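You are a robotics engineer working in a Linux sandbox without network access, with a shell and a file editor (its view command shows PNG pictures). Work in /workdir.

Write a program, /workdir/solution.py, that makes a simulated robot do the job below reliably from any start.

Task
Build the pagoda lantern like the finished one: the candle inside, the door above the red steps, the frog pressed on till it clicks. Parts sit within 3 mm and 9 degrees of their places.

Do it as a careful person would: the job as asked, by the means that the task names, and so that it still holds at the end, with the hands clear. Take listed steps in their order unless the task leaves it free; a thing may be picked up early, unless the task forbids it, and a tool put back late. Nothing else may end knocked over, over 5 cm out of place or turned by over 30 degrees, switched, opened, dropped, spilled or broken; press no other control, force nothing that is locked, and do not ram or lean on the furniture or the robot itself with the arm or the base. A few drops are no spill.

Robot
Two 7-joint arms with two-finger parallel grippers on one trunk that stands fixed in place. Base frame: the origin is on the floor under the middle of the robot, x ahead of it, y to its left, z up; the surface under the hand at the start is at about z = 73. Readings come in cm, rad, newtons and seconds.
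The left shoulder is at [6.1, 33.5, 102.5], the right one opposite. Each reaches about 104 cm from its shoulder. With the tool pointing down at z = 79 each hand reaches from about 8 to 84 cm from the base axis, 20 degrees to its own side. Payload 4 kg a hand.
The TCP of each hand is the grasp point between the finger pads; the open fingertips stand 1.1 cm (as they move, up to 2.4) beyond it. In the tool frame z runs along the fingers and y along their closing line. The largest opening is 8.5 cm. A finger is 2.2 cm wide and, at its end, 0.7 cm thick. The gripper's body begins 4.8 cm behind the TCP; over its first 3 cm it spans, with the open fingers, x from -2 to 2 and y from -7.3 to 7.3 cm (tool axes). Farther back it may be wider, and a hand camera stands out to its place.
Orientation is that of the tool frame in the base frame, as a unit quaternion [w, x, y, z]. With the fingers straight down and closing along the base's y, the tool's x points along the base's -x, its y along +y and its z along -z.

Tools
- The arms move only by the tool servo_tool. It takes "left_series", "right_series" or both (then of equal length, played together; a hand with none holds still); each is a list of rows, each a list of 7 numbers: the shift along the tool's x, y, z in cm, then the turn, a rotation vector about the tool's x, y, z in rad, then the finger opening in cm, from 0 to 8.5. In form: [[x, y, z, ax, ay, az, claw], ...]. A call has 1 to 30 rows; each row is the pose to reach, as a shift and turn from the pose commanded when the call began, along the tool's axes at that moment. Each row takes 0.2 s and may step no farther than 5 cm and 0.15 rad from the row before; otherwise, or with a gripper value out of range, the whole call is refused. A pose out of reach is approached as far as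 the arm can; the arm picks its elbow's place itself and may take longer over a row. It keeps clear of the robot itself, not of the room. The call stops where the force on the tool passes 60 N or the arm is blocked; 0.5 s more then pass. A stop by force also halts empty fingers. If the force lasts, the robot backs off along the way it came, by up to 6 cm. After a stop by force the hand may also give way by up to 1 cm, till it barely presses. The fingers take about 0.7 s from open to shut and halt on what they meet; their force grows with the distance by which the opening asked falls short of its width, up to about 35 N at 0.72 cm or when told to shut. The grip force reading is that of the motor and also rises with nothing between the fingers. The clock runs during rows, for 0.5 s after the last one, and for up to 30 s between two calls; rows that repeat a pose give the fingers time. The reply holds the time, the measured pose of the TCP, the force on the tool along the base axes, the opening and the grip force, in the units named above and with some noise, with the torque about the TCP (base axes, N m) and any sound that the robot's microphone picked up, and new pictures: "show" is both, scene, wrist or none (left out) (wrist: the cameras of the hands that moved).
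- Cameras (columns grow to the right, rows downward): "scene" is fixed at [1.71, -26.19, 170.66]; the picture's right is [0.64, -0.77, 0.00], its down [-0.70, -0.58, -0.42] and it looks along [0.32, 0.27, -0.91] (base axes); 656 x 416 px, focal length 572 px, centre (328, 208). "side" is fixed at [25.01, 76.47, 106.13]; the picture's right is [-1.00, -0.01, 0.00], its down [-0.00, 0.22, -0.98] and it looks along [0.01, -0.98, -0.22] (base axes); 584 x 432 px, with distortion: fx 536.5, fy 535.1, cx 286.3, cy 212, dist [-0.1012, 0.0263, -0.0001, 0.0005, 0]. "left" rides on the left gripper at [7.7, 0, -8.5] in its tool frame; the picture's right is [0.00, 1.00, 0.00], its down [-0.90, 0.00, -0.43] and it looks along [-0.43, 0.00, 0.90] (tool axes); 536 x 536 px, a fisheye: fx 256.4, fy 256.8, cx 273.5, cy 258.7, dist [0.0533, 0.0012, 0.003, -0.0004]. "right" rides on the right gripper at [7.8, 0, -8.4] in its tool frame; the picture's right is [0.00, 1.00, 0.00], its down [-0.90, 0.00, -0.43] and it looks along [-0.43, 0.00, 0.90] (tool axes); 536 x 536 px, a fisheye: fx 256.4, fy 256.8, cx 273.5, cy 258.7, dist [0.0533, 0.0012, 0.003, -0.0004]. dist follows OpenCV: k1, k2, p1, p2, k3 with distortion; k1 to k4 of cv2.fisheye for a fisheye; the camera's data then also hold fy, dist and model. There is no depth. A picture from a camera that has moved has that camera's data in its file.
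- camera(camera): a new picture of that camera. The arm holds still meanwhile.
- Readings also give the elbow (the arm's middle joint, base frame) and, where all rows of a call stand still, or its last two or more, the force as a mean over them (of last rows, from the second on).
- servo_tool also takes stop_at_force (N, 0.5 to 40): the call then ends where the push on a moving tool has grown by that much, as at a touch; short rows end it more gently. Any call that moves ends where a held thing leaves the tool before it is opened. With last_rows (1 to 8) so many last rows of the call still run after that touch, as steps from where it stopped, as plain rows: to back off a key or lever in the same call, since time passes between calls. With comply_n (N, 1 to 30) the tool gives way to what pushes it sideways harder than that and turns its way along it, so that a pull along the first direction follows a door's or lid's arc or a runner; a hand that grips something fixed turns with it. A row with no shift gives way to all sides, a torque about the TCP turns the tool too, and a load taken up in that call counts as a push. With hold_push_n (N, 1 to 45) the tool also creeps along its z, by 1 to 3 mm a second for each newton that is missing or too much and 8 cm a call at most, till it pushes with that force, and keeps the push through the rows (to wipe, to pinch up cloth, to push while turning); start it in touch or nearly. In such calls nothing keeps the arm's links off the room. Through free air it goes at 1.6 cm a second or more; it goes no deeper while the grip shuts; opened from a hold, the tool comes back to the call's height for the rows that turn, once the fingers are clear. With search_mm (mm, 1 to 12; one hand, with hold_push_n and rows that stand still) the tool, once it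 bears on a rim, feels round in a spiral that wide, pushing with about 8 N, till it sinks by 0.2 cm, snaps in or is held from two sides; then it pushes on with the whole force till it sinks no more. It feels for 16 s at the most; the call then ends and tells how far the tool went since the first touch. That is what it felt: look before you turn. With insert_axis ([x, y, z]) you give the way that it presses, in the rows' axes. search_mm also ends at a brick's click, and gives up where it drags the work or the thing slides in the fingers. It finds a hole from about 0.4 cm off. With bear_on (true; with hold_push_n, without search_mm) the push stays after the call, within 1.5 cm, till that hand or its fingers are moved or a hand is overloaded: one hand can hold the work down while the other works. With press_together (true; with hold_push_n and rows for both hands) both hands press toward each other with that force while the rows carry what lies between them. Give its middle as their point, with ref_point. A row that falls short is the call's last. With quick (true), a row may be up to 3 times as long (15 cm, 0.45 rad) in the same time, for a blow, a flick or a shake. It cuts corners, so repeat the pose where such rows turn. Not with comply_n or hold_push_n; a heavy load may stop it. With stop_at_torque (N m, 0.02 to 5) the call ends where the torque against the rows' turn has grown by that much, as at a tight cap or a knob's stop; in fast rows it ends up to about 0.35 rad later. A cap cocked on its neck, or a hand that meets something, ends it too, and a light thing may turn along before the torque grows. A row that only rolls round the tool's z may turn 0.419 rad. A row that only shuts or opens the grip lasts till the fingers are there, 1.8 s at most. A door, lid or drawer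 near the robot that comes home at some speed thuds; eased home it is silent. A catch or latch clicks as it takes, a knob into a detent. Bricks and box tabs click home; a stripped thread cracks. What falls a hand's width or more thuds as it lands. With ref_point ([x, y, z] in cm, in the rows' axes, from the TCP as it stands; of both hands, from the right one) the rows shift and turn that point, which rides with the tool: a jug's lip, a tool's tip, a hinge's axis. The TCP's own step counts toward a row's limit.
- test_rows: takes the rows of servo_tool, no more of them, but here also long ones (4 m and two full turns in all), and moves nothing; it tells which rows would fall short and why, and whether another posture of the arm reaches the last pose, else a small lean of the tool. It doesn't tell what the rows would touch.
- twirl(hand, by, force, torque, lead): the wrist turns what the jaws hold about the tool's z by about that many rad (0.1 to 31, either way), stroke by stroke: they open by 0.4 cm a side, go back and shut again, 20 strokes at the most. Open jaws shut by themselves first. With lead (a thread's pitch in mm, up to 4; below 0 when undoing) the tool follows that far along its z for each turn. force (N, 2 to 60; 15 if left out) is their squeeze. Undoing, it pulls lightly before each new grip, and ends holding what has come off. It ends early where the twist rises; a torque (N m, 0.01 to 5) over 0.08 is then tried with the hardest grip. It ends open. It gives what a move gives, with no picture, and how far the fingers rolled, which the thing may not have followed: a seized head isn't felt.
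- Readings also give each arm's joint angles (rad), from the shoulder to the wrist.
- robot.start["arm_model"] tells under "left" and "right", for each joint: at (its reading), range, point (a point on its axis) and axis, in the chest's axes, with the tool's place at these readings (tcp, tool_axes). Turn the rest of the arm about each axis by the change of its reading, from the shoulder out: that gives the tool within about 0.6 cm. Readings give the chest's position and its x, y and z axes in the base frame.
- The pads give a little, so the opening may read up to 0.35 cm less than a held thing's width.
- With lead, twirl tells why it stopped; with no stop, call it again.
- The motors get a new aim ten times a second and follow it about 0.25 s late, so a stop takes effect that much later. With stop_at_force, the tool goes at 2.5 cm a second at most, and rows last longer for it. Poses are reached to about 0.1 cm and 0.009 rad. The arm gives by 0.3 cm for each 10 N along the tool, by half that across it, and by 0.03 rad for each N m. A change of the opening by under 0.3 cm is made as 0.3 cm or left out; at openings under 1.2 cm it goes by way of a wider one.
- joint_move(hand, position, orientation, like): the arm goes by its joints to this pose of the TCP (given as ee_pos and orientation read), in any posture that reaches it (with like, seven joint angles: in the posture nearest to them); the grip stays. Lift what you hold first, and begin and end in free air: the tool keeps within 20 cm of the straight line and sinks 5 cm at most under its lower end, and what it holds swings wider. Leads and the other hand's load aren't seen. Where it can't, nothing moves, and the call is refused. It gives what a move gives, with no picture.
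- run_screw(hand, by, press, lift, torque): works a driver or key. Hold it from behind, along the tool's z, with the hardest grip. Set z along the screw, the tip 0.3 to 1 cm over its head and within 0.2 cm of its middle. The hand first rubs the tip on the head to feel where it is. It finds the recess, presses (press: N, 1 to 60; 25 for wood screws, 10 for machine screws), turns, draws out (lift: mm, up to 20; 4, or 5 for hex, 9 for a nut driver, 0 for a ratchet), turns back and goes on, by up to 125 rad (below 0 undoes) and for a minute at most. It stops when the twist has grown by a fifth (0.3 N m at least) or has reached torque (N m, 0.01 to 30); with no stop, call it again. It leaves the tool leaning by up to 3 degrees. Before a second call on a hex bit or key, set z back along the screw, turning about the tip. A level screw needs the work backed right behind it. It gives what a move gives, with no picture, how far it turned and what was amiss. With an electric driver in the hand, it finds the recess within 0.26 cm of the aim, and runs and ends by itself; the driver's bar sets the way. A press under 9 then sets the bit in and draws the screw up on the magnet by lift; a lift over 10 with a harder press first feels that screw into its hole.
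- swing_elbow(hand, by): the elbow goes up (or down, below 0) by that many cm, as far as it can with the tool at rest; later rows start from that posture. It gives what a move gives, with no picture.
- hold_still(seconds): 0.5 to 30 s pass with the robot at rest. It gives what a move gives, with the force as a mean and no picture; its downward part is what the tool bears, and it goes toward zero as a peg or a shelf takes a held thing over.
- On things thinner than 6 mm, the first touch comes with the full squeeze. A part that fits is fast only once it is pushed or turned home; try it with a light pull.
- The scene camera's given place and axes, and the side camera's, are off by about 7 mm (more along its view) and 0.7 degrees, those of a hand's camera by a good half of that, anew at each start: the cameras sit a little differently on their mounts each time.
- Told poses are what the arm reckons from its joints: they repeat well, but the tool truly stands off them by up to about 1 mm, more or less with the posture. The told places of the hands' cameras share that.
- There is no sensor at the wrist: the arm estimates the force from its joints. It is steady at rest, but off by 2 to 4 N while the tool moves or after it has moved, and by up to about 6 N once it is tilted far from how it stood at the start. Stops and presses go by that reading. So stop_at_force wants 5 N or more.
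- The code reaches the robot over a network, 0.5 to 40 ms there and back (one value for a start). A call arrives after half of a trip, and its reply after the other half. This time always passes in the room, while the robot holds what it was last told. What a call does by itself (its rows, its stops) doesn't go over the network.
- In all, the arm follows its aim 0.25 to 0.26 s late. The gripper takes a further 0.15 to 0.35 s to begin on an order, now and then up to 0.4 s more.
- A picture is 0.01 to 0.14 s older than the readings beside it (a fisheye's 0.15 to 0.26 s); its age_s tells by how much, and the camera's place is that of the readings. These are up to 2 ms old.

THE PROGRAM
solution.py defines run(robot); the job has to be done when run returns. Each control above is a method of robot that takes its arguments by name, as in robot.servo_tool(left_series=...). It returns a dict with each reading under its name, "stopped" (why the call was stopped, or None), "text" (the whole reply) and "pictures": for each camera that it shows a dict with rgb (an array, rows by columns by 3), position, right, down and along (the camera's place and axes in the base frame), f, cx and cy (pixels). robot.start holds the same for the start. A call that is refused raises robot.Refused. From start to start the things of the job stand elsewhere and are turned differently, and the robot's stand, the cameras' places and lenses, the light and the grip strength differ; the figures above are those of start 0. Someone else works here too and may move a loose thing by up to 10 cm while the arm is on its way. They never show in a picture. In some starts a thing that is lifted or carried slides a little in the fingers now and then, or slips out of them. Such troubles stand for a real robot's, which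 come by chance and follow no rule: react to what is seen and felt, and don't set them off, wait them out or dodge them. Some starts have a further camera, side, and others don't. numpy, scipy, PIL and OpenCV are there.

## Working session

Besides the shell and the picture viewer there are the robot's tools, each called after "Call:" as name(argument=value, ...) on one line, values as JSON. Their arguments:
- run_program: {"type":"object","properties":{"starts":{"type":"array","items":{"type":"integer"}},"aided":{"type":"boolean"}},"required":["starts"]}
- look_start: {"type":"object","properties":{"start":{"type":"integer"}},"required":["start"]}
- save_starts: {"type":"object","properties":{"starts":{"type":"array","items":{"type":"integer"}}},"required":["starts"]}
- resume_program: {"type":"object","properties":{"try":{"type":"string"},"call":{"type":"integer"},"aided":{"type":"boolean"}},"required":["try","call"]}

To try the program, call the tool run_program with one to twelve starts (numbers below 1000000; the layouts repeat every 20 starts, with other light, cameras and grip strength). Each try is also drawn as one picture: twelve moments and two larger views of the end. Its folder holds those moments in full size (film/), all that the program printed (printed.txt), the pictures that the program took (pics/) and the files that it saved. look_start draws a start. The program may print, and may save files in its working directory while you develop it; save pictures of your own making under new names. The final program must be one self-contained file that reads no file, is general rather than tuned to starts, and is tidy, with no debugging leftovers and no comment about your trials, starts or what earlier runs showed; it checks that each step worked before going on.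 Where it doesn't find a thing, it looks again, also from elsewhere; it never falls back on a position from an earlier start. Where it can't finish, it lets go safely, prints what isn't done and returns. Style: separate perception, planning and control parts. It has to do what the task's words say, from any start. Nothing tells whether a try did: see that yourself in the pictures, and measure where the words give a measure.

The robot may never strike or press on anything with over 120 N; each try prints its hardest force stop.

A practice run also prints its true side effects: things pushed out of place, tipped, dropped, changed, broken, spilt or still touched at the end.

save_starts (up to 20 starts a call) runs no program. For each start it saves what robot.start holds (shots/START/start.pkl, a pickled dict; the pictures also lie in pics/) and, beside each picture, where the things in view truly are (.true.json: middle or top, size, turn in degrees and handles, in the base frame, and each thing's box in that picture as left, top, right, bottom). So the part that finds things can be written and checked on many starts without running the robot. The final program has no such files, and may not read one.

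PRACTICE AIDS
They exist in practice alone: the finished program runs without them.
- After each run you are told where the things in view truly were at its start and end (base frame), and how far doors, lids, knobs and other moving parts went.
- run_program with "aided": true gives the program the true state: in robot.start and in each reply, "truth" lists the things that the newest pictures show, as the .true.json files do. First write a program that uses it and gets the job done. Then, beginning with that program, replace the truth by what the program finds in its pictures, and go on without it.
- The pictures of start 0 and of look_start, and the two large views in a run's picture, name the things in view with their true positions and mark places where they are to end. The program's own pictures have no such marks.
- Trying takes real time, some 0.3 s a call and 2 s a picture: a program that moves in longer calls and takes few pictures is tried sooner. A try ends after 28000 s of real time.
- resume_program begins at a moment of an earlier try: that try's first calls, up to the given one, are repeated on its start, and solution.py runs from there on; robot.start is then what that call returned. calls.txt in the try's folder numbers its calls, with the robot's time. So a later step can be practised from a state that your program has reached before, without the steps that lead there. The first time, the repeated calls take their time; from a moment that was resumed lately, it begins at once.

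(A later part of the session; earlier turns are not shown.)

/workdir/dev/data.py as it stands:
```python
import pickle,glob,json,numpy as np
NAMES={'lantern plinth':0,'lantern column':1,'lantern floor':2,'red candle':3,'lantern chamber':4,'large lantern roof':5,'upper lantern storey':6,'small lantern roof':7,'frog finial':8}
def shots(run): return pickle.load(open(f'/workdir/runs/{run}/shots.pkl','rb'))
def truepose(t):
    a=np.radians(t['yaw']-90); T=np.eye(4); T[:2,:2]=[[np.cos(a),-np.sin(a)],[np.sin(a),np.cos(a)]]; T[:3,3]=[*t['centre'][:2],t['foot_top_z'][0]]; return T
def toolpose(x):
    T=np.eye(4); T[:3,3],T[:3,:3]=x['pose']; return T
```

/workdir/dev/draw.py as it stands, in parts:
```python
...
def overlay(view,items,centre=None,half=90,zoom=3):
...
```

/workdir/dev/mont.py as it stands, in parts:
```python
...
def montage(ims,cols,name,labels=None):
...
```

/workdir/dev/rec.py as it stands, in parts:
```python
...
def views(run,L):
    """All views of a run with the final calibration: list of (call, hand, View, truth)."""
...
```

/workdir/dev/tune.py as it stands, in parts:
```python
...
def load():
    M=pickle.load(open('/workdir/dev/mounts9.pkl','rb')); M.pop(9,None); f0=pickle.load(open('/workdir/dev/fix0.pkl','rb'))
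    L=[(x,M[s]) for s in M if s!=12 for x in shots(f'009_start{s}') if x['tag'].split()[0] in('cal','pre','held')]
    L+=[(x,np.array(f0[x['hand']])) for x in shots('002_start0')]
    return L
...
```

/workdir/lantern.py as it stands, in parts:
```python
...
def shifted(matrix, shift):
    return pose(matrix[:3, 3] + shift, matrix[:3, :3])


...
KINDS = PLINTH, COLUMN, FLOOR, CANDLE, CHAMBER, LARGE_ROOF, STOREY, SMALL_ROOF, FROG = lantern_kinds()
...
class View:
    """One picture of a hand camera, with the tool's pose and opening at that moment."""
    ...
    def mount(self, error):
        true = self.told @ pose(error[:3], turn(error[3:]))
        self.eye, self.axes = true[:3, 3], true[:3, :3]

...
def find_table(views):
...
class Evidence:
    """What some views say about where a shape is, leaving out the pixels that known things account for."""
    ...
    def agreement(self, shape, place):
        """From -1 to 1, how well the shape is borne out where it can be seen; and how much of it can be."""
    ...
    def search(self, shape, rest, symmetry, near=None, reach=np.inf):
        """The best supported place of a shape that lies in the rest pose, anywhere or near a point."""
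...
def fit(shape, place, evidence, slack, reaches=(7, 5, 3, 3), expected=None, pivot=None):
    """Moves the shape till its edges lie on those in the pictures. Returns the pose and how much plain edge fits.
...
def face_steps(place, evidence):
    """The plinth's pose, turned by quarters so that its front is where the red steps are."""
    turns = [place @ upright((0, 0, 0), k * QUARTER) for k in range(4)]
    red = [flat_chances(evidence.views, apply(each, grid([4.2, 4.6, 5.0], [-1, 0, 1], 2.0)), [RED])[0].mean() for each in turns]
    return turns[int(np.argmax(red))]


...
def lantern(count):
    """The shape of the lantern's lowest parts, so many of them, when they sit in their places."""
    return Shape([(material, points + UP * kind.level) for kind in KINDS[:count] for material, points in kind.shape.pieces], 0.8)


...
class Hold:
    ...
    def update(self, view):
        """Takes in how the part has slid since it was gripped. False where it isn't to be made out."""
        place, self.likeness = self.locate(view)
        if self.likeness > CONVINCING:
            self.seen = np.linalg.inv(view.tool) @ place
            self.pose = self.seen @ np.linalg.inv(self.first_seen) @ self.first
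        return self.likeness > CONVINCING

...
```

Call:
run_program(starts=[41,42,43,45,46,48,49,50], aided=true)

```text
start 41: the program ran to its end; ended at 426 s after 196 calls; force stops 0; side effects: none; picture: runs/011_start41/film.png
truly, at the start (base frame, cm): lantern plinth middle [63.7, -3.7, 74.8], turned -18.0 degrees; lantern column middle [42.6, -0.7, 75.7], turned -105.0 degrees; lantern floor middle [36.9, 9.7, 74.5], turned -132.0 degrees; red candle middle [36.0, -29.4, 74.2], turned -27.0 degrees; lantern chamber middle [38.9, -12.7, 76.2], turned 5.0 degrees; large lantern roof middle [51.1, 15.0, 75.3], turned -89.0 degrees; upper lantern storey middle [36.6, 17.6, 75.0], turned -103.0 degrees; small lantern roof middle [48.3, -21.0, 75.1], turned -80.0 degrees; frog finial middle [41.7, 23.1, 74.6], turned -95.0 degrees; finished pagoda lantern middle [67.7, 12.0, 86.9], turned -90.0 degrees; bamboo tray middle [50.0, 39.5, 73.9], turned -90.0 degrees
truly, at the end (base frame, cm): lantern plinth middle [63.7, -3.7, 74.9], turned -18.0 degrees; lantern column middle [66.0, -4.1, 79.0], turned -103.0 degrees; lantern floor middle [68.3, -4.6, 81.1], turned -102.0 degrees; red candle middle [69.8, -4.9, 82.4], turned -27.0 degrees; lantern chamber middle [71.1, -5.3, 83.9], turned -10.0 degrees; large lantern roof middle [48.9, 10.1, 75.3], turned -82.0 degrees; upper lantern storey middle [36.6, 17.6, 75.0], turned -103.0 degrees; small lantern roof middle [48.3, -21.0, 75.1], turned -80.0 degrees; frog finial middle [41.7, 23.1, 74.6], turned -95.0 degrees; bamboo tray middle [50.0, 39.5, 73.9], turned -90.0 degrees
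105 Setback: things round the large roof are no longer in their places
129 Setback: the column is not to be seen
153 Setback: there is no way to bring the column to the tower
157 Setback: the right arm refused: it found no way there; nothing moved
160 Setback: the arm falls short of its aim
163 Setback: the arm falls short of its aim
193 Setback: there is no way to bring the column to the tower
196 Not done
calls 196 cpu 49 real 348

start 42: the program ran to its end; ended at 338 s after 207 calls; force stops 0; side effects: none; picture: runs/011_start42/film.png
truly, at the start (base frame, cm): lantern plinth middle [58.5, -3.5, 74.8], turned -35.0 degrees; lantern column middle [52.4, 9.3, 75.7], turned -62.0 degrees; lantern floor middle [39.6, -9.4, 74.5], turned 149.0 degrees; red candle middle [28.8, 11.9, 74.2], turned 99.0 degrees; lantern chamber middle [41.3, 0.3, 76.2], turned 15.0 degrees; large lantern roof middle [42.8, 23.4, 75.3], turned -95.0 degrees; upper lantern storey middle [31.1, 26.0, 75.0], turned -16.0 degrees; small lantern roof middle [49.7, -19.0, 75.1], turned -89.0 degrees; frog finial middle [62.8, -17.6, 74.6], turned -85.0 degrees; finished pagoda lantern middle [62.7, 17.0, 86.9], turned -90.0 degrees; bamboo tray middle [45.0, 44.5, 73.9], turned -90.0 degrees
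truly, at the end (base frame, cm): lantern plinth middle [58.5, -3.5, 74.9], turned -35.0 degrees; lantern column middle [58.5, -3.5, 78.3], turned -126.0 degrees; lantern floor middle [58.6, -3.5, 81.5], turned 145.0 degrees; red candle middle [58.5, -3.4, 83.5], turned 94.0 degrees; lantern chamber middle [58.6, -3.5, 85.5], turned -35.0 degrees; large lantern roof middle [58.6, -3.5, 90.0], turned -125.0 degrees; upper lantern storey middle [58.6, -3.5, 93.3], turned -35.0 degrees; small lantern roof middle [58.6, -3.5, 96.3], turned -125.0 degrees; frog finial middle [62.8, -17.6, 74.6], turned -85.0 degrees; bamboo tray middle [45.0, 44.5, 73.9], turned -90.0 degrees
162 Setback: the front of the frog is not to be made out
169 Setback: the front of the frog is not to be made out
176 Setback: the front of the frog is not to be made out
183 Setback: the front of the frog is not to be made out
190 Setback: the front of the frog is not to be made out
197 Setback: the front of the frog is not to be made out
204 Setback: the front of the frog is not to be made out
207 Not done
calls 207 cpu 34 real 309

start 43: the program ran to its end; ended at 297 s after 195 calls; force stops 0; side effects: none; picture: runs/011_start43/film.png
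truly, at the start (base frame, cm): lantern plinth middle [42.3, -8.9, 74.8], turned -55.0 degrees; lantern column middle [61.1, -3.1, 75.7], turned 124.0 degrees; lantern floor middle [47.0, 6.3, 74.5], turned -126.0 degrees; red candle middle [65.6, -27.9, 74.2], turned 115.0 degrees; lantern chamber middle [30.6, -26.1, 76.2], turned 85.0 degrees; large lantern roof middle [48.1, 19.7, 75.3], turned -68.0 degrees; upper lantern storey middle [30.4, -1.3, 75.0], turned 49.0 degrees; small lantern roof middle [44.2, -23.0, 75.1], turned -82.0 degrees; frog finial middle [35.5, 24.7, 74.6], turned -177.0 degrees; finished pagoda lantern middle [62.7, 12.0, 86.9], turned -90.0 degrees; bamboo tray middle [45.0, 39.5, 73.9], turned -90.0 degrees
truly, at the end (base frame, cm): lantern plinth middle [42.2, -8.8, 74.9], turned -55.0 degrees; lantern column middle [42.2, -8.8, 78.3], turned 125.0 degrees; lantern floor middle [42.2, -8.7, 81.5], turned -145.0 degrees; red candle middle [42.3, -8.8, 83.5], turned 120.0 degrees; lantern chamber middle [42.3, -8.7, 85.5], turned -55.0 degrees; large lantern roof middle [42.3, -8.7, 90.0], turned -55.0 degrees; upper lantern storey middle [42.3, -8.7, 93.3], turned 35.0 degrees; small lantern roof middle [42.3, -8.6, 96.3], turned -55.0 degrees; frog finial middle [42.3, -8.6, 99.1], turned -56.0 degrees; bamboo tray middle [45.0, 39.5, 73.9], turned -90.0 degrees
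25 Setback: things round the column are no longer in their places
195 The lantern is finished.
calls 195 cpu 32 real 304

start 45: the program ran to its end; ended at 413 s after 249 calls; force stops 0; side effects: none; picture: runs/011_start45/film.png
truly, at the start (base frame, cm): lantern plinth middle [54.8, 5.8, 74.8], turned 28.0 degrees; lantern column middle [39.3, 12.0, 75.7], turned -108.0 degrees; lantern floor middle [25.4, 21.6, 74.5], turned -140.0 degrees; red candle middle [26.4, -20.0, 74.2], turned 118.0 degrees; lantern chamber middle [31.6, -12.1, 76.2], turned -148.0 degrees; large lantern roof middle [44.5, 22.9, 75.3], turned -101.0 degrees; upper lantern storey middle [26.3, 1.9, 75.0], turned -139.0 degrees; small lantern roof middle [54.1, -16.4, 75.1], turned -124.0 degrees; frog finial middle [36.5, 2.4, 74.6], turned 35.0 degrees; finished pagoda lantern middle [57.7, 22.0, 86.9], turned -90.0 degrees; bamboo tray middle [40.0, 49.5, 73.9], turned -90.0 degrees
truly, at the end (base frame, cm): lantern plinth middle [54.8, 5.8, 74.9], turned 28.0 degrees; lantern column middle [54.8, 5.8, 78.3], turned -152.0 degrees; lantern floor middle [54.8, 5.8, 81.5], turned -152.0 degrees; red candle middle [54.8, 5.7, 83.5], turned 145.0 degrees; lantern chamber middle [54.7, 5.9, 85.5], turned 28.0 degrees; large lantern roof middle [54.7, 5.8, 90.0], turned -62.0 degrees; upper lantern storey middle [45.6, -4.2, 75.0], turned -154.0 degrees; small lantern roof middle [54.1, -16.4, 75.1], turned -124.0 degrees; frog finial middle [36.5, 2.4, 74.6], turned 35.0 degrees; bamboo tray middle [40.0, 49.5, 73.9], turned -90.0 degrees
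127 Setback: the storey has shifted too much in the fingers
149 Setback: the storey has shifted too much in the fingers
163 Setback: things round the storey are no longer in their places
178 Setback: the storey has shifted too much in the fingers
198 Setback: the storey has shifted too much in the fingers
221 Setback: the storey has shifted too much in the fingers
242 Setback: the storey has shifted too much in the fingers
249 Not done
calls 249 cpu 37 real 392

start 46: the program ran to its end; ended at 306 s after 187 calls; force stops 0; side effects: none; picture: runs/011_start46/film.png
truly, at the start (base frame, cm): lantern plinth middle [51.8, -11.0, 74.8], turned 14.0 degrees; lantern column middle [36.2, -15.5, 75.7], turned -53.0 degrees; lantern floor middle [39.5, -5.0, 74.5], turned 83.0 degrees; red candle middle [30.0, -7.7, 74.2], turned -162.0 degrees; lantern chamber middle [26.7, -21.5, 76.2], turned -7.0 degrees; large lantern roof middle [36.6, 11.4, 75.3], turned -97.0 degrees; upper lantern storey middle [25.0, 13.6, 75.0], turned -119.0 degrees; small lantern roof middle [37.7, -26.4, 75.1], turned -72.0 degrees; frog finial middle [24.4, -2.9, 74.6], turned 7.0 degrees; finished pagoda lantern middle [57.7, 12.0, 86.9], turned -90.0 degrees; bamboo tray middle [40.0, 39.5, 73.9], turned -90.0 degrees
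truly, at the end (base frame, cm): lantern plinth middle [51.8, -11.0, 74.9], turned 14.0 degrees; lantern column middle [51.8, -10.9, 78.3], turned -77.0 degrees; lantern floor middle [51.8, -10.9, 81.5], turned 103.0 degrees; red candle middle [51.8, -10.9, 83.5], turned -149.0 degrees; lantern chamber middle [51.9, -10.9, 85.5], turned 13.0 degrees; large lantern roof middle [51.9, -10.8, 90.0], turned -76.0 degrees; upper lantern storey middle [51.9, -10.8, 93.3], turned -76.0 degrees; small lantern roof middle [52.0, -10.7, 96.3], turned -77.0 degrees; frog finial middle [52.0, -10.7, 99.1], turned 12.0 degrees; bamboo tray middle [40.0, 39.5, 73.9], turned -90.0 degrees
187 The lantern is finished.
calls 187 cpu 29 real 304

start 48: the program ran to its end; ended at 392 s after 227 calls; force stops 0; side effects: none; picture: runs/011_start48/film.png
truly, at the start (base frame, cm): lantern plinth middle [64.5, 3.0, 74.8], turned -14.0 degrees; lantern column middle [44.0, 1.1, 75.7], turned 177.0 degrees; lantern floor middle [50.5, 9.3, 74.5], turned -78.0 degrees; red candle middle [55.2, -9.6, 74.2], turned 74.0 degrees; lantern chamber middle [48.3, -10.5, 76.2], turned 69.0 degrees; large lantern roof middle [59.3, 25.0, 75.3], turned -99.0 degrees; upper lantern storey middle [39.5, 25.6, 75.0], turned 32.0 degrees; small lantern roof middle [54.3, -21.8, 75.1], turned -73.0 degrees; frog finial middle [44.2, 16.6, 74.6], turned -105.0 degrees; finished pagoda lantern middle [72.7, 17.0, 86.9], turned -90.0 degrees; bamboo tray middle [55.0, 44.5, 73.9], turned -90.0 degrees
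truly, at the end (base frame, cm): lantern plinth middle [64.5, 3.0, 74.9], turned -14.0 degrees; lantern column middle [64.6, 3.1, 78.3], turned 165.0 degrees; lantern floor middle [64.6, 3.1, 81.5], turned -104.0 degrees; red candle middle [64.5, 3.1, 83.5], turned 60.0 degrees; lantern chamber middle [64.6, 3.1, 85.5], turned -14.0 degrees; large lantern roof middle [64.6, 3.1, 90.0], turned -104.0 degrees; upper lantern storey middle [56.9, 16.3, 74.6], turned -60.0 degrees; small lantern roof middle [54.3, -21.8, 75.1], turned -73.0 degrees; frog finial middle [44.2, 16.6, 74.6], turned -105.0 degrees; bamboo tray middle [55.0, 44.5, 73.9], turned -90.0 degrees
105 Setback: stopped in row 9 (right hand): the held thing left the tool; the commanded pose is now the measured o
137 Setback: things round the storey are no longer in their places
152 Setback: the storey has shifted too much in the fingers
172 Setback: the storey has shifted too much in the fingers
191 Setback: stopped in row 8 (right hand): the held thing left the tool; the commanded pose is now the measured o
206 Setback: stopped in row 5 (right hand): the held thing left the tool; the commanded pose is now the measured o
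223 Setback: the fingers did not close on the storey as they should
227 Not done
calls 227 cpu 36 real 347

start 49: the program ran to its end; ended at 418 s after 225 calls; force stops 0; side effects: none; picture: runs/011_start49/film.png
truly, at the start (base frame, cm): lantern plinth middle [59.6, -16.8, 74.8], turned 104.0 degrees; lantern column middle [69.7, -30.5, 75.7], turned 119.0 degrees; lantern floor middle [42.6, -4.7, 74.5], turned -94.0 degrees; red candle middle [34.4, -2.3, 74.2], turned -156.0 degrees; lantern chamber middle [40.2, -34.8, 76.2], turned -166.0 degrees; large lantern roof middle [52.1, 7.2, 75.3], turned -97.0 degrees; upper lantern storey middle [36.5, 18.1, 75.0], turned 152.0 degrees; small lantern roof middle [49.8, -32.4, 75.1], turned -109.0 degrees; frog finial middle [38.8, -14.9, 74.6], turned -140.0 degrees; finished pagoda lantern middle [67.7, 7.0, 86.9], turned -90.0 degrees; bamboo tray middle [50.0, 34.5, 73.9], turned -90.0 degrees
truly, at the end (base frame, cm): lantern plinth middle [59.6, -16.8, 74.9], turned 104.0 degrees; lantern column middle [59.6, -16.8, 78.3], turned 104.0 degrees; lantern floor middle [59.6, -16.7, 81.5], turned -76.0 degrees; red candle middle [59.6, -16.7, 83.5], turned -142.0 degrees; lantern chamber middle [59.6, -16.7, 85.5], turned 104.0 degrees; large lantern roof middle [59.6, -16.7, 90.0], turned -76.0 degrees; upper lantern storey middle [59.6, -16.7, 93.3], turned -165.0 degrees; small lantern roof middle [59.6, -16.7, 96.3], turned -75.0 degrees; frog finial middle [59.7, -16.7, 99.2], turned 109.0 degrees; bamboo tray middle [50.0, 34.5, 73.9], turned -90.0 degrees
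33 Setback: there is no clear way for the column
225 The lantern is finished.
calls 225 cpu 32 real 382

start 50: the program ran to its end; ended at 371 s after 211 calls; force stops 0; side effects: none; picture: runs/011_start50/film.png
truly, at the start (base frame, cm): lantern plinth middle [62.9, -7.7, 74.8], turned -30.0 degrees; lantern column middle [49.8, 6.3, 75.7], turned -114.0 degrees; lantern floor middle [48.6, 16.5, 74.5], turned -163.0 degrees; red candle middle [40.0, -8.9, 74.2], turned -31.0 degrees; lantern chamber middle [56.2, -23.0, 76.2], turned 178.0 degrees; large lantern roof middle [60.1, 11.7, 75.3], turned -86.0 degrees; upper lantern storey middle [47.5, -7.9, 75.0], turned -104.0 degrees; small lantern roof middle [56.9, -32.6, 75.1], turned -110.0 degrees; frog finial middle [46.1, -23.3, 74.6], turned 65.0 degrees; finished pagoda lantern middle [72.7, 7.0, 86.9], turned -90.0 degrees; bamboo tray middle [55.0, 34.5, 73.9], turned -90.0 degrees
truly, at the end (base frame, cm): lantern plinth middle [62.9, -7.7, 74.9], turned -30.0 degrees; lantern column middle [62.9, -7.6, 78.3], turned -120.0 degrees; lantern floor middle [63.0, -7.6, 81.5], turned 150.0 degrees; red candle middle [63.0, -7.6, 83.5], turned -32.0 degrees; lantern chamber middle [63.0, -7.6, 85.5], turned -30.0 degrees; large lantern roof middle [63.0, -7.7, 90.0], turned -120.0 degrees; upper lantern storey middle [63.0, -7.7, 93.3], turned -119.0 degrees; small lantern roof middle [62.9, -7.7, 96.3], turned -119.0 degrees; frog finial middle [62.9, -7.7, 99.1], turned -26.0 degrees
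18 Setback: the plinth or the finished lantern is not to be seen
211 The lantern is finished.
calls 211 cpu 41 real 361
```

```bash
cd /workdir; sed -n '38,75p' runs/011_start41/log.txt | cut -c1-170; echo; grep -h -E "slid|hold" runs/011_start45/log.txt | tail -12 | head -6 | cut -c1-170; echo; grep -A12 "plan storey" runs/011_start48/log.txt | tail -42 | cut -c1-150
```

```text
 81 The candle is in place.
 83   refine chamber True err [ 0.05  0.08 -0.  ] 90 tilt 0
 83   face chamber False err [ 0.05  0.08 -0.  ] 0 tilt 0
 86   refine chamber True err [ 0.11  0.07 -0.  ] 0 tilt 0
 86   face chamber True err [ 0.11  0.07 -0.  ] 0 tilt 0
 86 plan chamber ('right', '', array([365.,  -0.]), -23, 7.2)
 89   refine chamber True err [-0.05 -0.   -0.  ] 0 tilt 0
 93   hold moved [-0.01  0.09 -0.  ] [ 0.  -0.  -0.1] bias [-0.    0.03 -0.06]
 95   slid True 0.51 [ 0.   -0.    0.02] [ 0.1  0.  -0. ] err [0.02 0.06 0.  ] 0 tilt 0
 95   tower True [63.73 -3.58] -107.8 err [0.03 0.12 0.  ] 0 tilt 0
 98   slid True 0.58 [ 0.   -0.    0.02] [ 0.2  0.  -0. ] err [0.03 0.06 0.  ] 0 tilt 0
 98   tower True [63.71 -3.59] -107.7 err [0.01 0.11 0.  ] 0 tilt 0
100   push 5 True gap 0.05 [-0.8  0.4  1.2] 
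103   tower True [63.75 -3.48] -107.5 err [0.05 0.22 0.  ] 1 tilt 0
103   top True 0.76 [-0.01 -0.01  0.01] [-0.2 -0.   0.1] err [-0.05  0.12  0.  ] 0 tilt 0
103 The chamber is in place.
103 plan large roof ('right', '', array([1., 0.]), -19, 5.8)
105   refine large roof False err [2.22 5.03 0.  ] -7 tilt 0
105 Setback: things round the large roof are no longer in their places
109   joint_move [-0.68  0.02 -0.91  1.67  0.02  1.46  1.84] [-0.31  0.01 -0.54  1.43  0.    1.71  1.84]
116 survey 3 built 2 missing ['floor', 'candle', 'chamber'] tipped []
121 survey 5 built 1 missing ['column', 'floor', 'candle', 'chamber'] tipped []
125 survey 6 built 1 missing ['column', 'floor', 'candle', 'chamber'] tipped []
129   tower True [63.67 -3.67] -107.6 err [-0.03  0.03  0.  ] 0 tilt 0
129 Setback: the column is not to be seen
133   joint_move [-0.68  0.02 -0.91  1.67  0.02  1.46  1.84] [-0.27  0.   -0.49  1.43 -0.    1.71  1.85]
140 survey 3 built 1 missing ['floor', 'candle', 'chamber'] tipped []
145 survey 5 built 1 missing ['floor', 'candle', 'chamber'] tipped []
149 survey 6 built 1 missing ['floor', 'candle', 'chamber'] tipped []
153   tower True [63.57 -3.55] -107.9 err [-0.13  0.15  0.  ] 0 tilt 0
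153 plan column None
153 Setback: there is no way to bring the column to the tower
157 Setback: the right arm refused: it found no way there; nothing moved
160 Setback: the arm falls short of its aim
163 Setback: the arm falls short of its aim
167   joint_move [-0.68  0.02 -0.91  1.67  0.02  1.46  1.41] [ 0.04 -0.   -0.18  1.43  0.    1.71  1.41]
172 survey 3 built 1 missing ['floor', 'candle', 'chamber'] tipped []
177 survey 5 built 1 missing ['floor', 'candle', 'chamber'] tipped []

125   hold moved [-0.08  0.01 -0.  ] [ 0.  -0.  -0.2] bias [ 0.08  0.   -0.1 ]
127   slid False 0.03 [0. 0. 0.] [-0.  0.  0.] err [-0.05 -0.07  0.01] 0 tilt 0
147   hold moved [ 0.    0.03 -0.  ] [ 0.  -0.  -0.1] bias [ 0.08  0.   -0.1 ]
149   slid False 0.03 [-0.  0.  0.] [ 0. -0. -0.] err [-0.09 -0.06  0.06] 0 tilt 0
176   hold moved [-0.    0.04 -0.  ] [ 0.  -0.  -0.3] bias [ 0.08  0.   -0.09]
178   slid False 0.03 [0. 0. 0.] [ 0.  0. -0.] err [-0.07 -0.02  0.02] 0 tilt 0

135 plan storey ('right', '', array([ 30., -16.]), -43, 5.0)
137   refine storey False err [-5.95  1.6  -0.  ] 0 tilt 0
137 Setback: things round the storey are no longer in their places
144 survey 3 built 6 missing [] tipped []
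144 plan storey ('right', '', array([ 29., -16.]), -44, 5.0)
146   refine storey True err [-0.08 -0.06 -0.  ] -1 tilt 0
150   hold moved [ 0.04  0.06 -0.  ] [ 0.  -0.   0.1] bias [ 0.1   0.   -0.07]
152   slid False 0.00 [0. 0. 0.] [ 0. -0.  0.] err [-0.    0.1  -0.01] 0 tilt 0
152 Setback: the storey has shifted too much in the fingers
164 survey 3 built 6 missing [] tipped []
164 plan storey ('right', '', array([ -5., -16.]), -9, 5.0)
166   refine storey True err [-0.11 -0.   -0.  ] 0 tilt 0
170   hold moved [ 0.01  0.01 -0.  ] [-0.  -0.   0.1] bias [ 0.09  0.   -0.07]
172   slid False 0.00 [-0.  0.  0.] [-0.  0.  0.] err [-0.08  0.07  0.03] -1 tilt 0
172 Setback: the storey has shifted too much in the fingers
184 survey 3 built 6 missing [] tipped []
184 plan storey ('right', '', array([ -5., -16.]), -10, 5.0)
186   refine storey True err [-0.26  0.05 -0.  ] -1 tilt 0
190   hold moved [ 0.18  0.07 -0.  ] [ 0. -0. -0.] bias [ 0.09  0.   -0.06]
191 Setback: stopped in row 8 (right hand): the held thing left the tool; the commanded pose is now the measured one
198 survey 3 built 6 missing [] tipped []
198 plan storey ('right', '', array([-52., -16.]), 38, 5.0)
200   refine storey True err [ 0.33 -0.32  0.  ] 0 tilt 90
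205   hold moved [ 0.03 -0.02  0.  ] [-0.   0.  -0.2] bias [0.   0.07 0.07]
206 Setback: stopped in row 5 (right hand): the held thing left the tool; the commanded pose is now the measured one
210   joint_move [-0.68  0.02 -0.91  1.67  0.02  1.46  1.84] [-0.39  0.01 -0.62  1.43  0.01  1.71  1.84]
217 survey 3 built 6 missing [] tipped []
217 plan storey ('right', '', array([ 28., -16.]), -42, 5.0)
219   refine storey True err [ 0.22 -0.32 -0.  ] 0 tilt 90
223 Setback: the fingers did not close on the storey as they should
227 Not done
```

View /workdir/runs/011_start41/film.png

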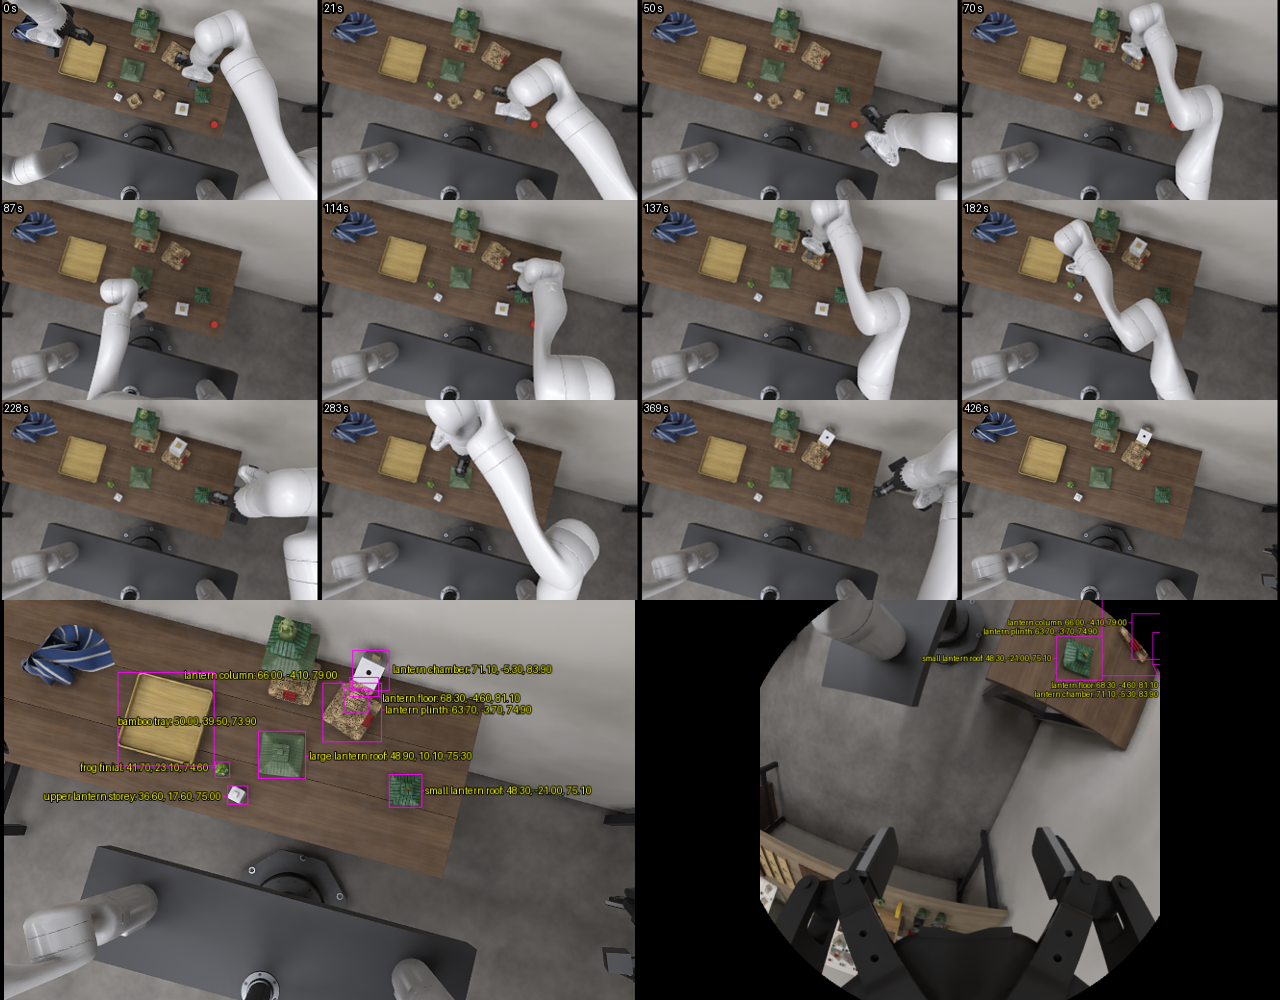

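```bash
cd /workdir; grep -E "tower|top |push|slid|plan" runs/011_start46/log.txt | cut -c1-130 | head -64; echo; tail -22 runs/011_start49/log.txt | cut -c1-130; echo; head -8 runs/011_start50/log.txt | cut -c1-200;  sed -n 5,8p runs/011_start43/log.txt
```

```text
 25   tower True [ 51.83 -10.79] -76.1 err [0.03 0.21 0.  ] 0 tilt 0
 25 plan column ('right', '', array([-325.,   -0.]), -21, 6.0)
 35   slid True 0.93 [ 0.   -0.   -0.03] [-0.   0.2  0. ] err [ 0.05  0.11 -0.03] 0 tilt 0
 35   tower True [ 51.88 -10.83] -76.4 err [0.08 0.17 0.  ] 0 tilt 0
 38   slid True 0.95 [ 0.   -0.   -0.01] [-0.   0.1  0. ] err [0.04 0.13 0.07] 1 tilt 0
 38   tower True [ 51.9 -10.8] -76.5 err [0.1 0.2 0. ] 0 tilt 0
 40   push 5 True gap -0.04 [ 0.1 -1.1  0.3] 
 43   tower True [ 51.9  -10.77] -76.5 err [0.1  0.23 0.  ] 0 tilt 0
 43   top True 0.89 [ 0.01 -0.   -0.02] [ 0.1 -0.2  0.2] err [0.1  0.13 0.  ] 1 tilt 0
 43 plan floor ('right', '', array([353.,   0.]), 21, 7.6)
 53   slid True 0.92 [-0.03  0.   -0.02] [-0.   0.7  0. ] err [ 0.08  0.06 -0.03] 0 tilt 0
 53   tower True [ 51.93 -10.8 ] -76.3 err [0.13 0.2  0.  ] 0 tilt 0
 56   slid True 0.92 [-0.02  0.01 -0.02] [-0.   0.6  0. ] err [0.04 0.14 0.01] 0 tilt 1
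 56   tower True [ 51.86 -10.79] -76.3 err [0.06 0.21 0.  ] 0 tilt 0
 58   push 5 True gap -0.02 [ 0.1 -0.1  0.1] 
 61   tower True [ 51.86 -10.77] -76.3 err [0.06 0.23 0.  ] 0 tilt 0
 61   top True 0.69 [-0.01 -0.05  0.02] [-0.7  0.1  0.2] err [0.06 0.13 0.  ] 1 tilt 0
 61 plan candle ('right', '', array([0., 0.]), 14, 4.9)
 70   slid True 1.00 [ 0.04  0.   -0.07] [ 0.  -0.3 -0. ] err [ 0.13  0.1  -0.04] 0 tilt 0
 70   tower True [ 51.92 -10.76] -76.3 err [0.12 0.24 0.  ] 0 tilt 0
 73   slid True 1.00 [ 0.02  0.01 -0.05] [ 0.  -0.1 -0. ] err [ 0.05  0.15 -0.02] 0 tilt 1
 73   tower True [ 51.87 -10.8 ] -76.4 err [0.07 0.2  0.  ] 0 tilt 0
 76   push 5 True gap -0.03 [-0.4  1.3  0.6] 
 79   tower True [ 51.85 -10.76] -76.4 err [0.05 0.24 0.  ] 0 tilt 0
 79   top True 0.99 [-0.03  0.05 -0.03] [ 0.4  0.7 -0. ] err [0.05 0.14 0.  ] 0 tilt 0
 84 plan chamber ('right', '', array([-97., -16.]), 21, 7.2)
 93   slid True 0.63 [-0.   -0.   -0.02] [-0.1 -0.2  0.1] err [ 0.11  0.07 -0.  ] 0 tilt 0
 93   tower True [ 51.88 -10.9 ] -76.0 err [0.08 0.1  0.  ] 0 tilt 0
 97   slid True 0.69 [-0.   -0.   -0.02] [-0.1 -0.2  0.1] err [ 0.06  0.09 -0.02] 1 tilt 1
 97   tower True [ 51.9  -10.91] -75.9 err [0.1  0.09 0.  ] 0 tilt 0
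 98   push 5 True gap -0.01 [-0.7  1.6 -0.5] 
101   tower True [ 51.88 -10.81] -76.2 err [0.08 0.19 0.  ] 0 tilt 0
101   top True 0.97 [-0.03  0.01 -0.05] [ 0.1 -0.2 -0.2] err [0.08 0.09 0.  ] 1 tilt 0
101 plan large roof ('right', '', array([-7.,  0.]), 20, 5.8)
109   slid True 0.87 [ 0.    0.   -0.02] [0.  0.4 0. ] err [ 0.06  0.09 -0.02] 1 tilt 1
109   tower True [ 51.89 -10.81] -76.0 err [0.09 0.19 0.  ] 0 tilt 0
112   slid True 0.87 [ 0.    0.   -0.02] [0.  0.4 0.1] err [0.16 0.08 0.01] 0 tilt 1
112   tower True [ 51.92 -10.75] -76.0 err [0.12 0.25 0.  ] 0 tilt 0
114   push 5 True gap 0.01 [-0.5  0.7 -2.6] 
117   tower True [ 51.92 -10.72] -75.9 err [0.12 0.28 0.  ] 0 tilt 0
117   top True 0.91 [ 0.    0.03 -0.04] [-0.7  0.  -0. ] err [0.02 0.18 0.  ] 0 tilt 0
117 plan storey ('right', '', array([-296.,    0.]), 40, 5.0)
128   slid True 0.92 [-0.01 -0.01  0.01] [-0.  -0.5  0. ] err [0.08 0.06 0.05] 0 tilt 0
128   tower True [ 51.97 -10.81] -76.1 err [0.17 0.19 0.  ] 0 tilt 0
131   slid True 0.93 [-0.03 -0.01  0.04] [-0.  -0.8  0. ] err [ 0.14 -0.01  0.11] 0 tilt 0
131   tower True [ 51.97 -10.72] -76.0 err [0.17 0.28 0.  ] 0 tilt 0
133   push 5 True gap 0.13 [-0.8 -0.9 -1.1] 
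136   tower True [ 51.99 -10.67] -75.9 err [0.19 0.33 0.  ] 0 tilt 0
136   top True 0.98 [0.02 0.03 0.03] [ 0.3 -0.2  0.3] err [0.09 0.13 0.  ] 0 tilt 0
136 plan small roof ('right', '', array([288.,   0.]), -4, 4.6)
146   slid True 0.69 [-0.01 -0.02 -0.04] [-0.2  0.   0.1] err [0.12 0.05 0.04] 0 tilt 0
146   tower True [ 51.98 -10.76] -75.9 err [0.18 0.24 0.  ] 0 tilt 0
150   slid True 0.69 [-0.01 -0.02 -0.04] [-0.1  0.   0.1] err [ 0.07  0.07 -0.06] 0 tilt 0
150   tower True [ 51.93 -10.76] -76.0 err [0.13 0.24 0.  ] 0 tilt 0
152   push 5 True gap 0.04 [-0.5  0.2 -1.2] 
155   tower True [ 51.93 -10.74] -75.9 err [0.13 0.26 0.  ] 0 tilt 0
155   top True 0.80 [-0.08  0.01  0.15] [-0.   1.1 -0.2] err [ 0.03 -0.04  0.  ] 1 tilt 0
159 plan frog ('right', '', array([-323.,    0.]), 7, 5.16)
171   slid True 0.96 [ 0.01 -0.   -0.04] [-0.6 -0.3 -0.2] err [ 0.04  0.09 -0.03] 1 tilt 0
171   tower True [ 51.99 -10.65] -76.0 err [0.19 0.35 0.  ] 0 tilt 0
174   slid True 0.97 [ 0.01 -0.01 -0.03] [-0.5 -0.3 -0.1] err [0.05 0.13 0.06] 0 tilt 1
174   tower True [ 52.01 -10.66] -75.8 err [0.21 0.34 0.  ] 0 tilt 0
176   push 5 True gap 0.04 [-0.2 -1.8  0.6] 
177   push None False gap 0.03 [-0.4 -1.8  3.7] 

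197   refine frog True err [0.07 0.18 0.  ] 0 tilt 0
201   hold moved [ 0.13 -0.02 -0.  ] [-0. -0. -0.] bias [-0. -0. -0.]
204   slid True 0.86 [0.03 0.06 0.12] [-0.4  0.3  0.2] err [0.1  0.12 0.11] 0 tilt 0
204   tower True [ 59.6  -16.74] 14.5 err [0.   0.06 0.  ] 1 tilt 0
207   slid True 0.84 [0.04 0.08 0.14] [-0.5  0.3  0.1] err [0.02 0.1  0.12] 1 tilt 0
207   tower True [ 59.6  -16.77] 14.4 err [0.   0.03 0.  ] 0 tilt 0
210   push 5 True gap 0.24 [ 1.1 -0.6  1.4] 
211   push 8 True gap 0.23 [0.7 0.6 0.7] 
212   push None False gap 0.22 [ 0.6 -0.1  4.2] 
213   push None False gap 0.21 [ 0.8 -0.6  7.9] 
214   push None False gap 0.20 [ 0.2 -0.5 11.1] 
215   push None False gap 0.11 [ 0.  -0.4 13. ] 
216   push None False gap -0.01 [-0.8 -0.4 14.8] 
217   push None False gap -0.19 [-0.7 -0.8 16.8] 
218   push None False gap -0.20 [-0.6 -1.  19.5] 
219   heard snap
219   push None False gap -0.23 [-0.6 -1.1 22.5] snap
220   heard pop
223   tower True [ 59.58 -16.68] 14.6 err [-0.02  0.12  0.  ] 1 tilt 0
223   top True 0.77 [ 0.04 -0.02  0.  ] [-0.  0.  0.] err [-0.12  0.02 -0.1 ] -4 tilt 0
223 The frog is in place.
225 The lantern is finished.

  9 survey 3 built 1 missing [] tipped []
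 14 survey 5 built 1 missing [] tipped []
 18 survey 6 built 1 missing [] tipped []
 18 Setback: the plinth or the finished lantern is not to be seen
 25 survey 3 built 1 missing [] tipped []
 30 survey 5 built 1 missing [] tipped []
 44 calib [-0.02  0.25  0.37] [-0.21  0.51  0.1 ] 684
 44 survey 5 built 1 missing [] tipped []
 23 plan column ('right', '', array([35., -0.]), 0, 6.0)
 25   refine column False err [-4.82 -1.68 -0.  ] 7 tilt 0
 25 Setback: things round the column are no longer in their places
 33 survey 3 built 1 missing [] tipped []
```

```bash
cd /workdir; cat > t.py <<'P'
import sys; sys.path[:0]=['/workdir/dev','/workdir']
import lantern as L, rec, pickle, numpy as np
np.set_printoptions(precision=2,suppress=True,linewidth=200)
for run,ids in (('011_start49',range(210,223)),('011_start46',range(176,186))):
  log=pickle.load(open(f'runs/{run}/log.pkl','rb'))
  for i in ids:
    n,a,r=log[i]
    if n=='servo_tool' and 'right_series' in a: print(i,len(a['right_series']),np.array(a['right_series'][-1]),r['right_ee_pos'],r['right_ft_force'],r['right_grip_width'],r['right_grip_force'],r.get('heard'),(r['stopped'] or '')[-60:])
  print([l for l in log[ids[-4]][2]['text'].split('\n') if not l.startswith(('left','right_','chest'))])
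P
python t.py; grep -h -E "heard" runs/011*/log.txt
```

```text
210 11 [-0.03 -0.01  2.28 -0.   -0.    0.    2.56] [59.52, -16.87, 100.2] [1.1, -0.6, 1.4] 3.36 22.2 None ose now lies on the row's line, as far along as the tool got
211 6 [-0.03 -0.03  1.04  0.    0.    0.    2.56] [59.51, -16.87, 100.19] [0.7, 0.6, 0.7] 3.36 22.5 None ose now lies on the row's line, as far along as the tool got
212 4 [-0.   -0.    0.25  0.    0.    0.    2.56] [59.54, -16.89, 100.18] [0.6, -0.1, 4.2] 3.36 22.6 None 
213 4 [ 0.   -0.01  0.33 -0.   -0.   -0.    2.56] [59.52, -16.87, 100.17] [0.8, -0.6, 7.9] 3.36 22.7 None 
214 4 [-0.    0.    0.25  0.    0.    0.    2.56] [59.55, -16.85, 100.16] [0.2, -0.5, 11.1] 3.36 22.8 None 
215 4 [-0.    0.    0.25 -0.    0.    0.    2.56] [59.54, -16.83, 100.07] [0.0, -0.4, 13.0] 3.33 21.8 None 
216 4 [-0.   -0.    0.25  0.    0.   -0.    2.56] [59.63, -16.86, 99.95] [-0.8, -0.4, 14.8] 3.33 21.5 None 
217 4 [-0.    0.    0.25  0.    0.   -0.    2.56] [59.59, -16.85, 99.77] [-0.7, -0.8, 16.8] 3.33 20.9 None 
218 4 [-0.    0.    0.25 -0.    0.    0.    2.56] [59.6, -16.84, 99.76] [-0.6, -1.0, 19.5] 3.33 21.2 None 
219 4 [-0.   -0.    0.25  0.    0.   -0.    2.56] [59.61, -16.82, 99.73] [-0.6, -1.1, 22.5] 3.33 21.0 snap 
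220 5 [ 0.09  0.08 -1.54 -0.    0.01  0.01  2.56] [59.63, -16.84, 99.81] [-0.3, -0.8, 4.6] 3.33 21.0 pop 
221 1 [0.   0.   0.   0.   0.   0.   4.56] [59.66, -16.84, 99.6] [0.7, -0.1, 2.3] 4.6 0.1 None 
222 3 [ 0.14  0.03 -6.9   0.   -0.   -0.    4.56] [59.64, -16.86, 106.57] [0.4, 0.0, -0.8] 4.6 0.0 None 
['t: 408.7', "right joints allow a turn about the tool's z of: [4.712, -2.443]", 'heard: snap']
176 11 [ 0.03 -0.01  2.29 -0.   -0.   -0.    2.56] [52.09, -10.6, 100.13] [-0.2, -1.8, 0.6] 3.33 25.5 None ose now lies on the row's line, as far along as the tool got
177 4 [ 0.    0.    0.25 -0.   -0.    0.    2.56] [52.1, -10.6, 100.12] [-0.4, -1.8, 3.7] 3.33 25.4 None 
178 4 [ 0.01  0.    0.33 -0.    0.    0.    2.56] [52.14, -10.6, 100.1] [-1.2, -1.8, 8.9] 3.33 25.5 None 
179 4 [ 0.    0.    0.25  0.    0.   -0.    2.56] [52.17, -10.57, 100.11] [-1.5, -1.0, 13.2] 3.33 25.3 None 
180 4 [ 0.    0.    0.25  0.   -0.    0.    2.56] [52.19, -10.57, 100.07] [-2.2, -0.4, 16.0] 3.33 25.4 None 
181 4 [ 0.   -0.    0.25 -0.   -0.   -0.    2.56] [52.2, -10.58, 99.92] [-3.2, 0.1, 19.3] 3.33 25.0 snap 
182 4 [-0.1  -0.06 -1.04 -0.   -0.01 -0.    2.56] [52.17, -10.57, 99.93] [-1.0, -0.4, 1.3] 3.33 25.1 None 
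183 1 [0.   0.   0.   0.   0.   0.   4.56] [52.21, -10.6, 99.8] [-0.8, 0.4, -0.6] 4.59 0.1 None 
184 3 [-0.15 -0.02 -6.92 -0.   -0.    0.    4.56] [52.25, -10.66, 106.8] [-0.6, -0.5, -1.0] 4.59 0.1 None 
['t: 299.7', "right joints allow a turn about the tool's z of: [1.047, -6.283]"]
189   heard snap
181   heard snap
219   heard snap
220   heard pop
205   heard snap
```

```bash
cd /workdir; cat > dev/bias.py <<'P'
import sys; sys.path[:0]=['/workdir/dev','/workdir']
import lantern as L, rec, pickle, numpy as np, glob
from data import *
TN={i:n for n,i in NAMES.items()}; BELOW={1:0,2:1,3:2,4:2,5:4,6:5,7:6,8:7}
np.set_printoptions(precision=2,suppress=True,linewidth=220)
A={i:[] for i in BELOW}
for run in sorted(sum([glob.glob('runs/'+a) for a in sys.argv[1:]],[])):
    log=pickle.load(open(run+'/log.pkl','rb')); row=[]; T={}
    for line in open(run+'/log.txt'):
        if 'is in place' in line:
            c=int(line.split()[0]); k=[i for i,kk in enumerate(L.KINDS) if 'The '+kk.name in line][0]; r=log[c][2]; h=log[c][1]['camera']
            T.update({t['name']:t for t in r.get('truth') or []}); p=r['pictures'][h]; y=p['right'][:2]/np.linalg.norm(p['right'][:2]); x=np.array([y[1],-y[0]])
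            if TN[k] in T and TN[BELOW[k]] in T:
                d=np.array(T[TN[k]]['centre'][:2])-T[TN[BELOW[k]]]['centre'][:2]; A[k].append([d@x,d@y]); row.append('%5.2f %5.2f'%(d@x,d@y))
    print(run[-8:],' | '.join(row))
print('mean    ',' | '.join('%5.2f %5.2f'%tuple(np.mean(A[k],0)) for k in A if A[k])); print('std     ',' | '.join('%5.2f %5.2f'%tuple(np.std(A[k],0)) for k in A if A[k]))
P
python dev/bias.py '010*' '011*'
cat > t.py <<'P'
import sys; sys.path[:0]=['/workdir/dev','/workdir']
import lantern as L, rec, pickle, numpy as np
from data import *; from draw import overlay; from mont import montage
V=rec.views('011_start50',L); vs=[V[i] for i in sorted(V)[:3]]
for v in vs: v.mount(np.zeros(6))
tab=L.find_table(vs); print(tab); ev=L.Evidence(vs,tab); sh=L.lantern(9)
sc,P=ev.search(sh,np.eye(4),L.QUARTER); print(sc,P[:3,3]); P,_=L.fit(sh,P,ev,L.ON_TABLE,(4,3)); P=L.face_steps(P,ev); print(P[:3,3],ev.agreement(sh,P),ev.agreement(L.FROG.shape,L.shifted(P,L.UP*24.5)))
montage([overlay(v,[(sh,P)],half=100,zoom=2) for v in vs],3,'pics/m.png')
P
python t.py
```

```text
_start40  0.03 -0.09 |  0.00  0.00 |  0.00  0.00 |  0.00  0.00 |  0.00  0.00 |  0.04 -0.09 |  0.09  0.04 |  0.00  0.00
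_start47  0.01  0.14 |  0.00  0.00 |  0.00  0.00 | -0.07  0.07 |  0.00  0.00 |  0.00  0.00 |  0.00  0.00 |  0.00  0.00
_start41  0.00  0.00 |  0.03 -0.10 |  0.00  0.00 |  0.00  0.00
_start42  0.00  0.00 | -0.08 -0.06 |  0.04  0.09 |  0.00  0.00 |  0.00  0.00 |  0.00  0.00 |  0.00  0.00
_start43  0.00  0.00 |  0.06  0.08 | -0.01 -0.10 |  0.00  0.00 |  0.00  0.00 |  0.08 -0.06 | -0.08  0.06 |  0.00  0.00
_start45  0.00  0.00 |  0.00  0.00 |  0.10  0.00 |  0.09 -0.05 | -0.05 -0.09
_start46  0.02  0.10 |  0.00  0.00 |  0.00  0.00 |  0.00  0.00 |  0.10 -0.02 |  0.00  0.00 | -0.10  0.02 |  0.00  0.00
_start48  0.07  0.12 |  0.00  0.00 | -0.10 -0.02 |  0.02 -0.10 |  0.00  0.00
_start49 -0.02 -0.10 |  0.00  0.00 |  0.00  0.00 |  0.00  0.00 |  0.07 -0.12 |  0.10 -0.02 |  0.00  0.00 | -0.03  0.10
_start50  0.09  0.05 |  0.09  0.05 |  0.00  0.00 |  0.00  0.00 |  0.05 -0.09 | -0.05  0.09 | -0.04 -0.14 |  0.00  0.00
mean      0.02  0.02 |  0.01 -0.00 |  0.00 -0.00 |  0.00 -0.01 |  0.02 -0.04 |  0.02 -0.01 | -0.02 -0.00 | -0.00  0.02
std       0.03  0.08 |  0.04  0.05 |  0.05  0.04 |  0.04  0.04 |  0.04  0.05 |  0.05  0.05 |  0.06  0.06 |  0.01  0.04
Table(low=array([ 34.5 , -39.75]), high=array([77.75, 67.75]))
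105.6566006081569 [71.7   6.65 73.  ]
[71.89  6.66 73.  ] (np.float64(0.6249136571558117), np.float64(0.8686022021161913)) (np.float64(0.3358081119229032), np.float64(0.6690590156332297))
```

```bash
cd /workdir; cat > dev/slips.py <<'P'
import sys; sys.path[:0]=['/workdir/dev','/workdir']
import lantern as L, pickle, numpy as np, glob
from data import *
np.set_printoptions(precision=1,suppress=True,linewidth=220)
TN={i:n for n,i in NAMES.items()}; n=0
for run in sorted(sum([glob.glob('runs/'+a) for a in sys.argv[1:]],[])):
    log=None
    for line in open(run+'/log.txt'):
        w=line.split()
        if len(w)<3 or not w[0].isdigit(): continue
        if w[1]=='plan': k=[i for i,kk in enumerate(L.KINDS) if ' '.join(w[2:]).startswith(kk.name)][0]; h='left' if 'left' in line else 'right'
        if w[1]=='hold': n+=1; c0=int(w[0])
        if 'left the tool' in line:
            log=log or pickle.load(open(run+'/log.pkl','rb')); c=int(w[0]); r=log[c][2]; g=log[c0-1][2]
            after=[t for e in log[c+1:c+14] if not isinstance(e[2],str) for t in e[2].get('truth') or [] if t['name']==TN[k] and e[0]=='camera']
            print(run[-8:],c,L.KINDS[k].name,'%.1fs'%(r['t']-g['t']),'row',w[5],'of',len(log[c][1][h+'_series']),'from',np.array(g[h+'_ee_pos']),'at',np.array(r[h+'_ee_pos']),'grip',g[h+'_grip_force'],r[h+'_grip_width'],r.get('heard'),'->',after and (after[0]['centre'],after[0]['tilt']))
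print(n,'carries')
P
python dev/slips.py '011*'
cat > t.py <<'P'
import sys; sys.path[:0]=['/workdir/dev','/workdir']
import lantern as L, rec, pickle, numpy as np, cv2
from data import *; from draw import overlay; from mont import montage
ims=[];lab=[]
for run in (1,2,8,9,10,11,12,34):
    S=shots(f'009_start{run}')
    for x in S:
        if x['tag'].startswith('tipped'):
            name=x['tag'][7:]; t=[t for t in x['truth'] if t['name']==name]
            if not t: continue
            v=L.View(x['pic'],np.zeros(6),toolpose(x),8.5); ims.append(overlay(v,[],centre=t[0]['centre'],half=66,zoom=1.5)); lab.append('%d %s %d'%(run,name[-7:],t[0]['tilt']))
print(len(ims)); montage(ims[:36],6,'pics/m.png',lab)
P
python t.py
```

```text
_start48 105 large roof 2.6s row 9 of 18 from [59.2 24.  77.9] at [54.  13.6 85.3] grip 38.2 3.15 None -> ([55.9, 17.9, 75.3], 0)
_start48 191 storey 2.5s row 8 of 15 from [51.9  9.1 76.2] at [53.5  8.3 90.1] grip 38.5 2.36 None -> ([53.7, 14.8, 74.6], 90)
_start48 206 storey 1.8s row 5 of 16 from [53.7 14.8 76.2] at [53.8 14.8 85.7] grip 38.6 2.39 None -> ([56.7, 16.6, 74.6], 90)
65 carries
30
```

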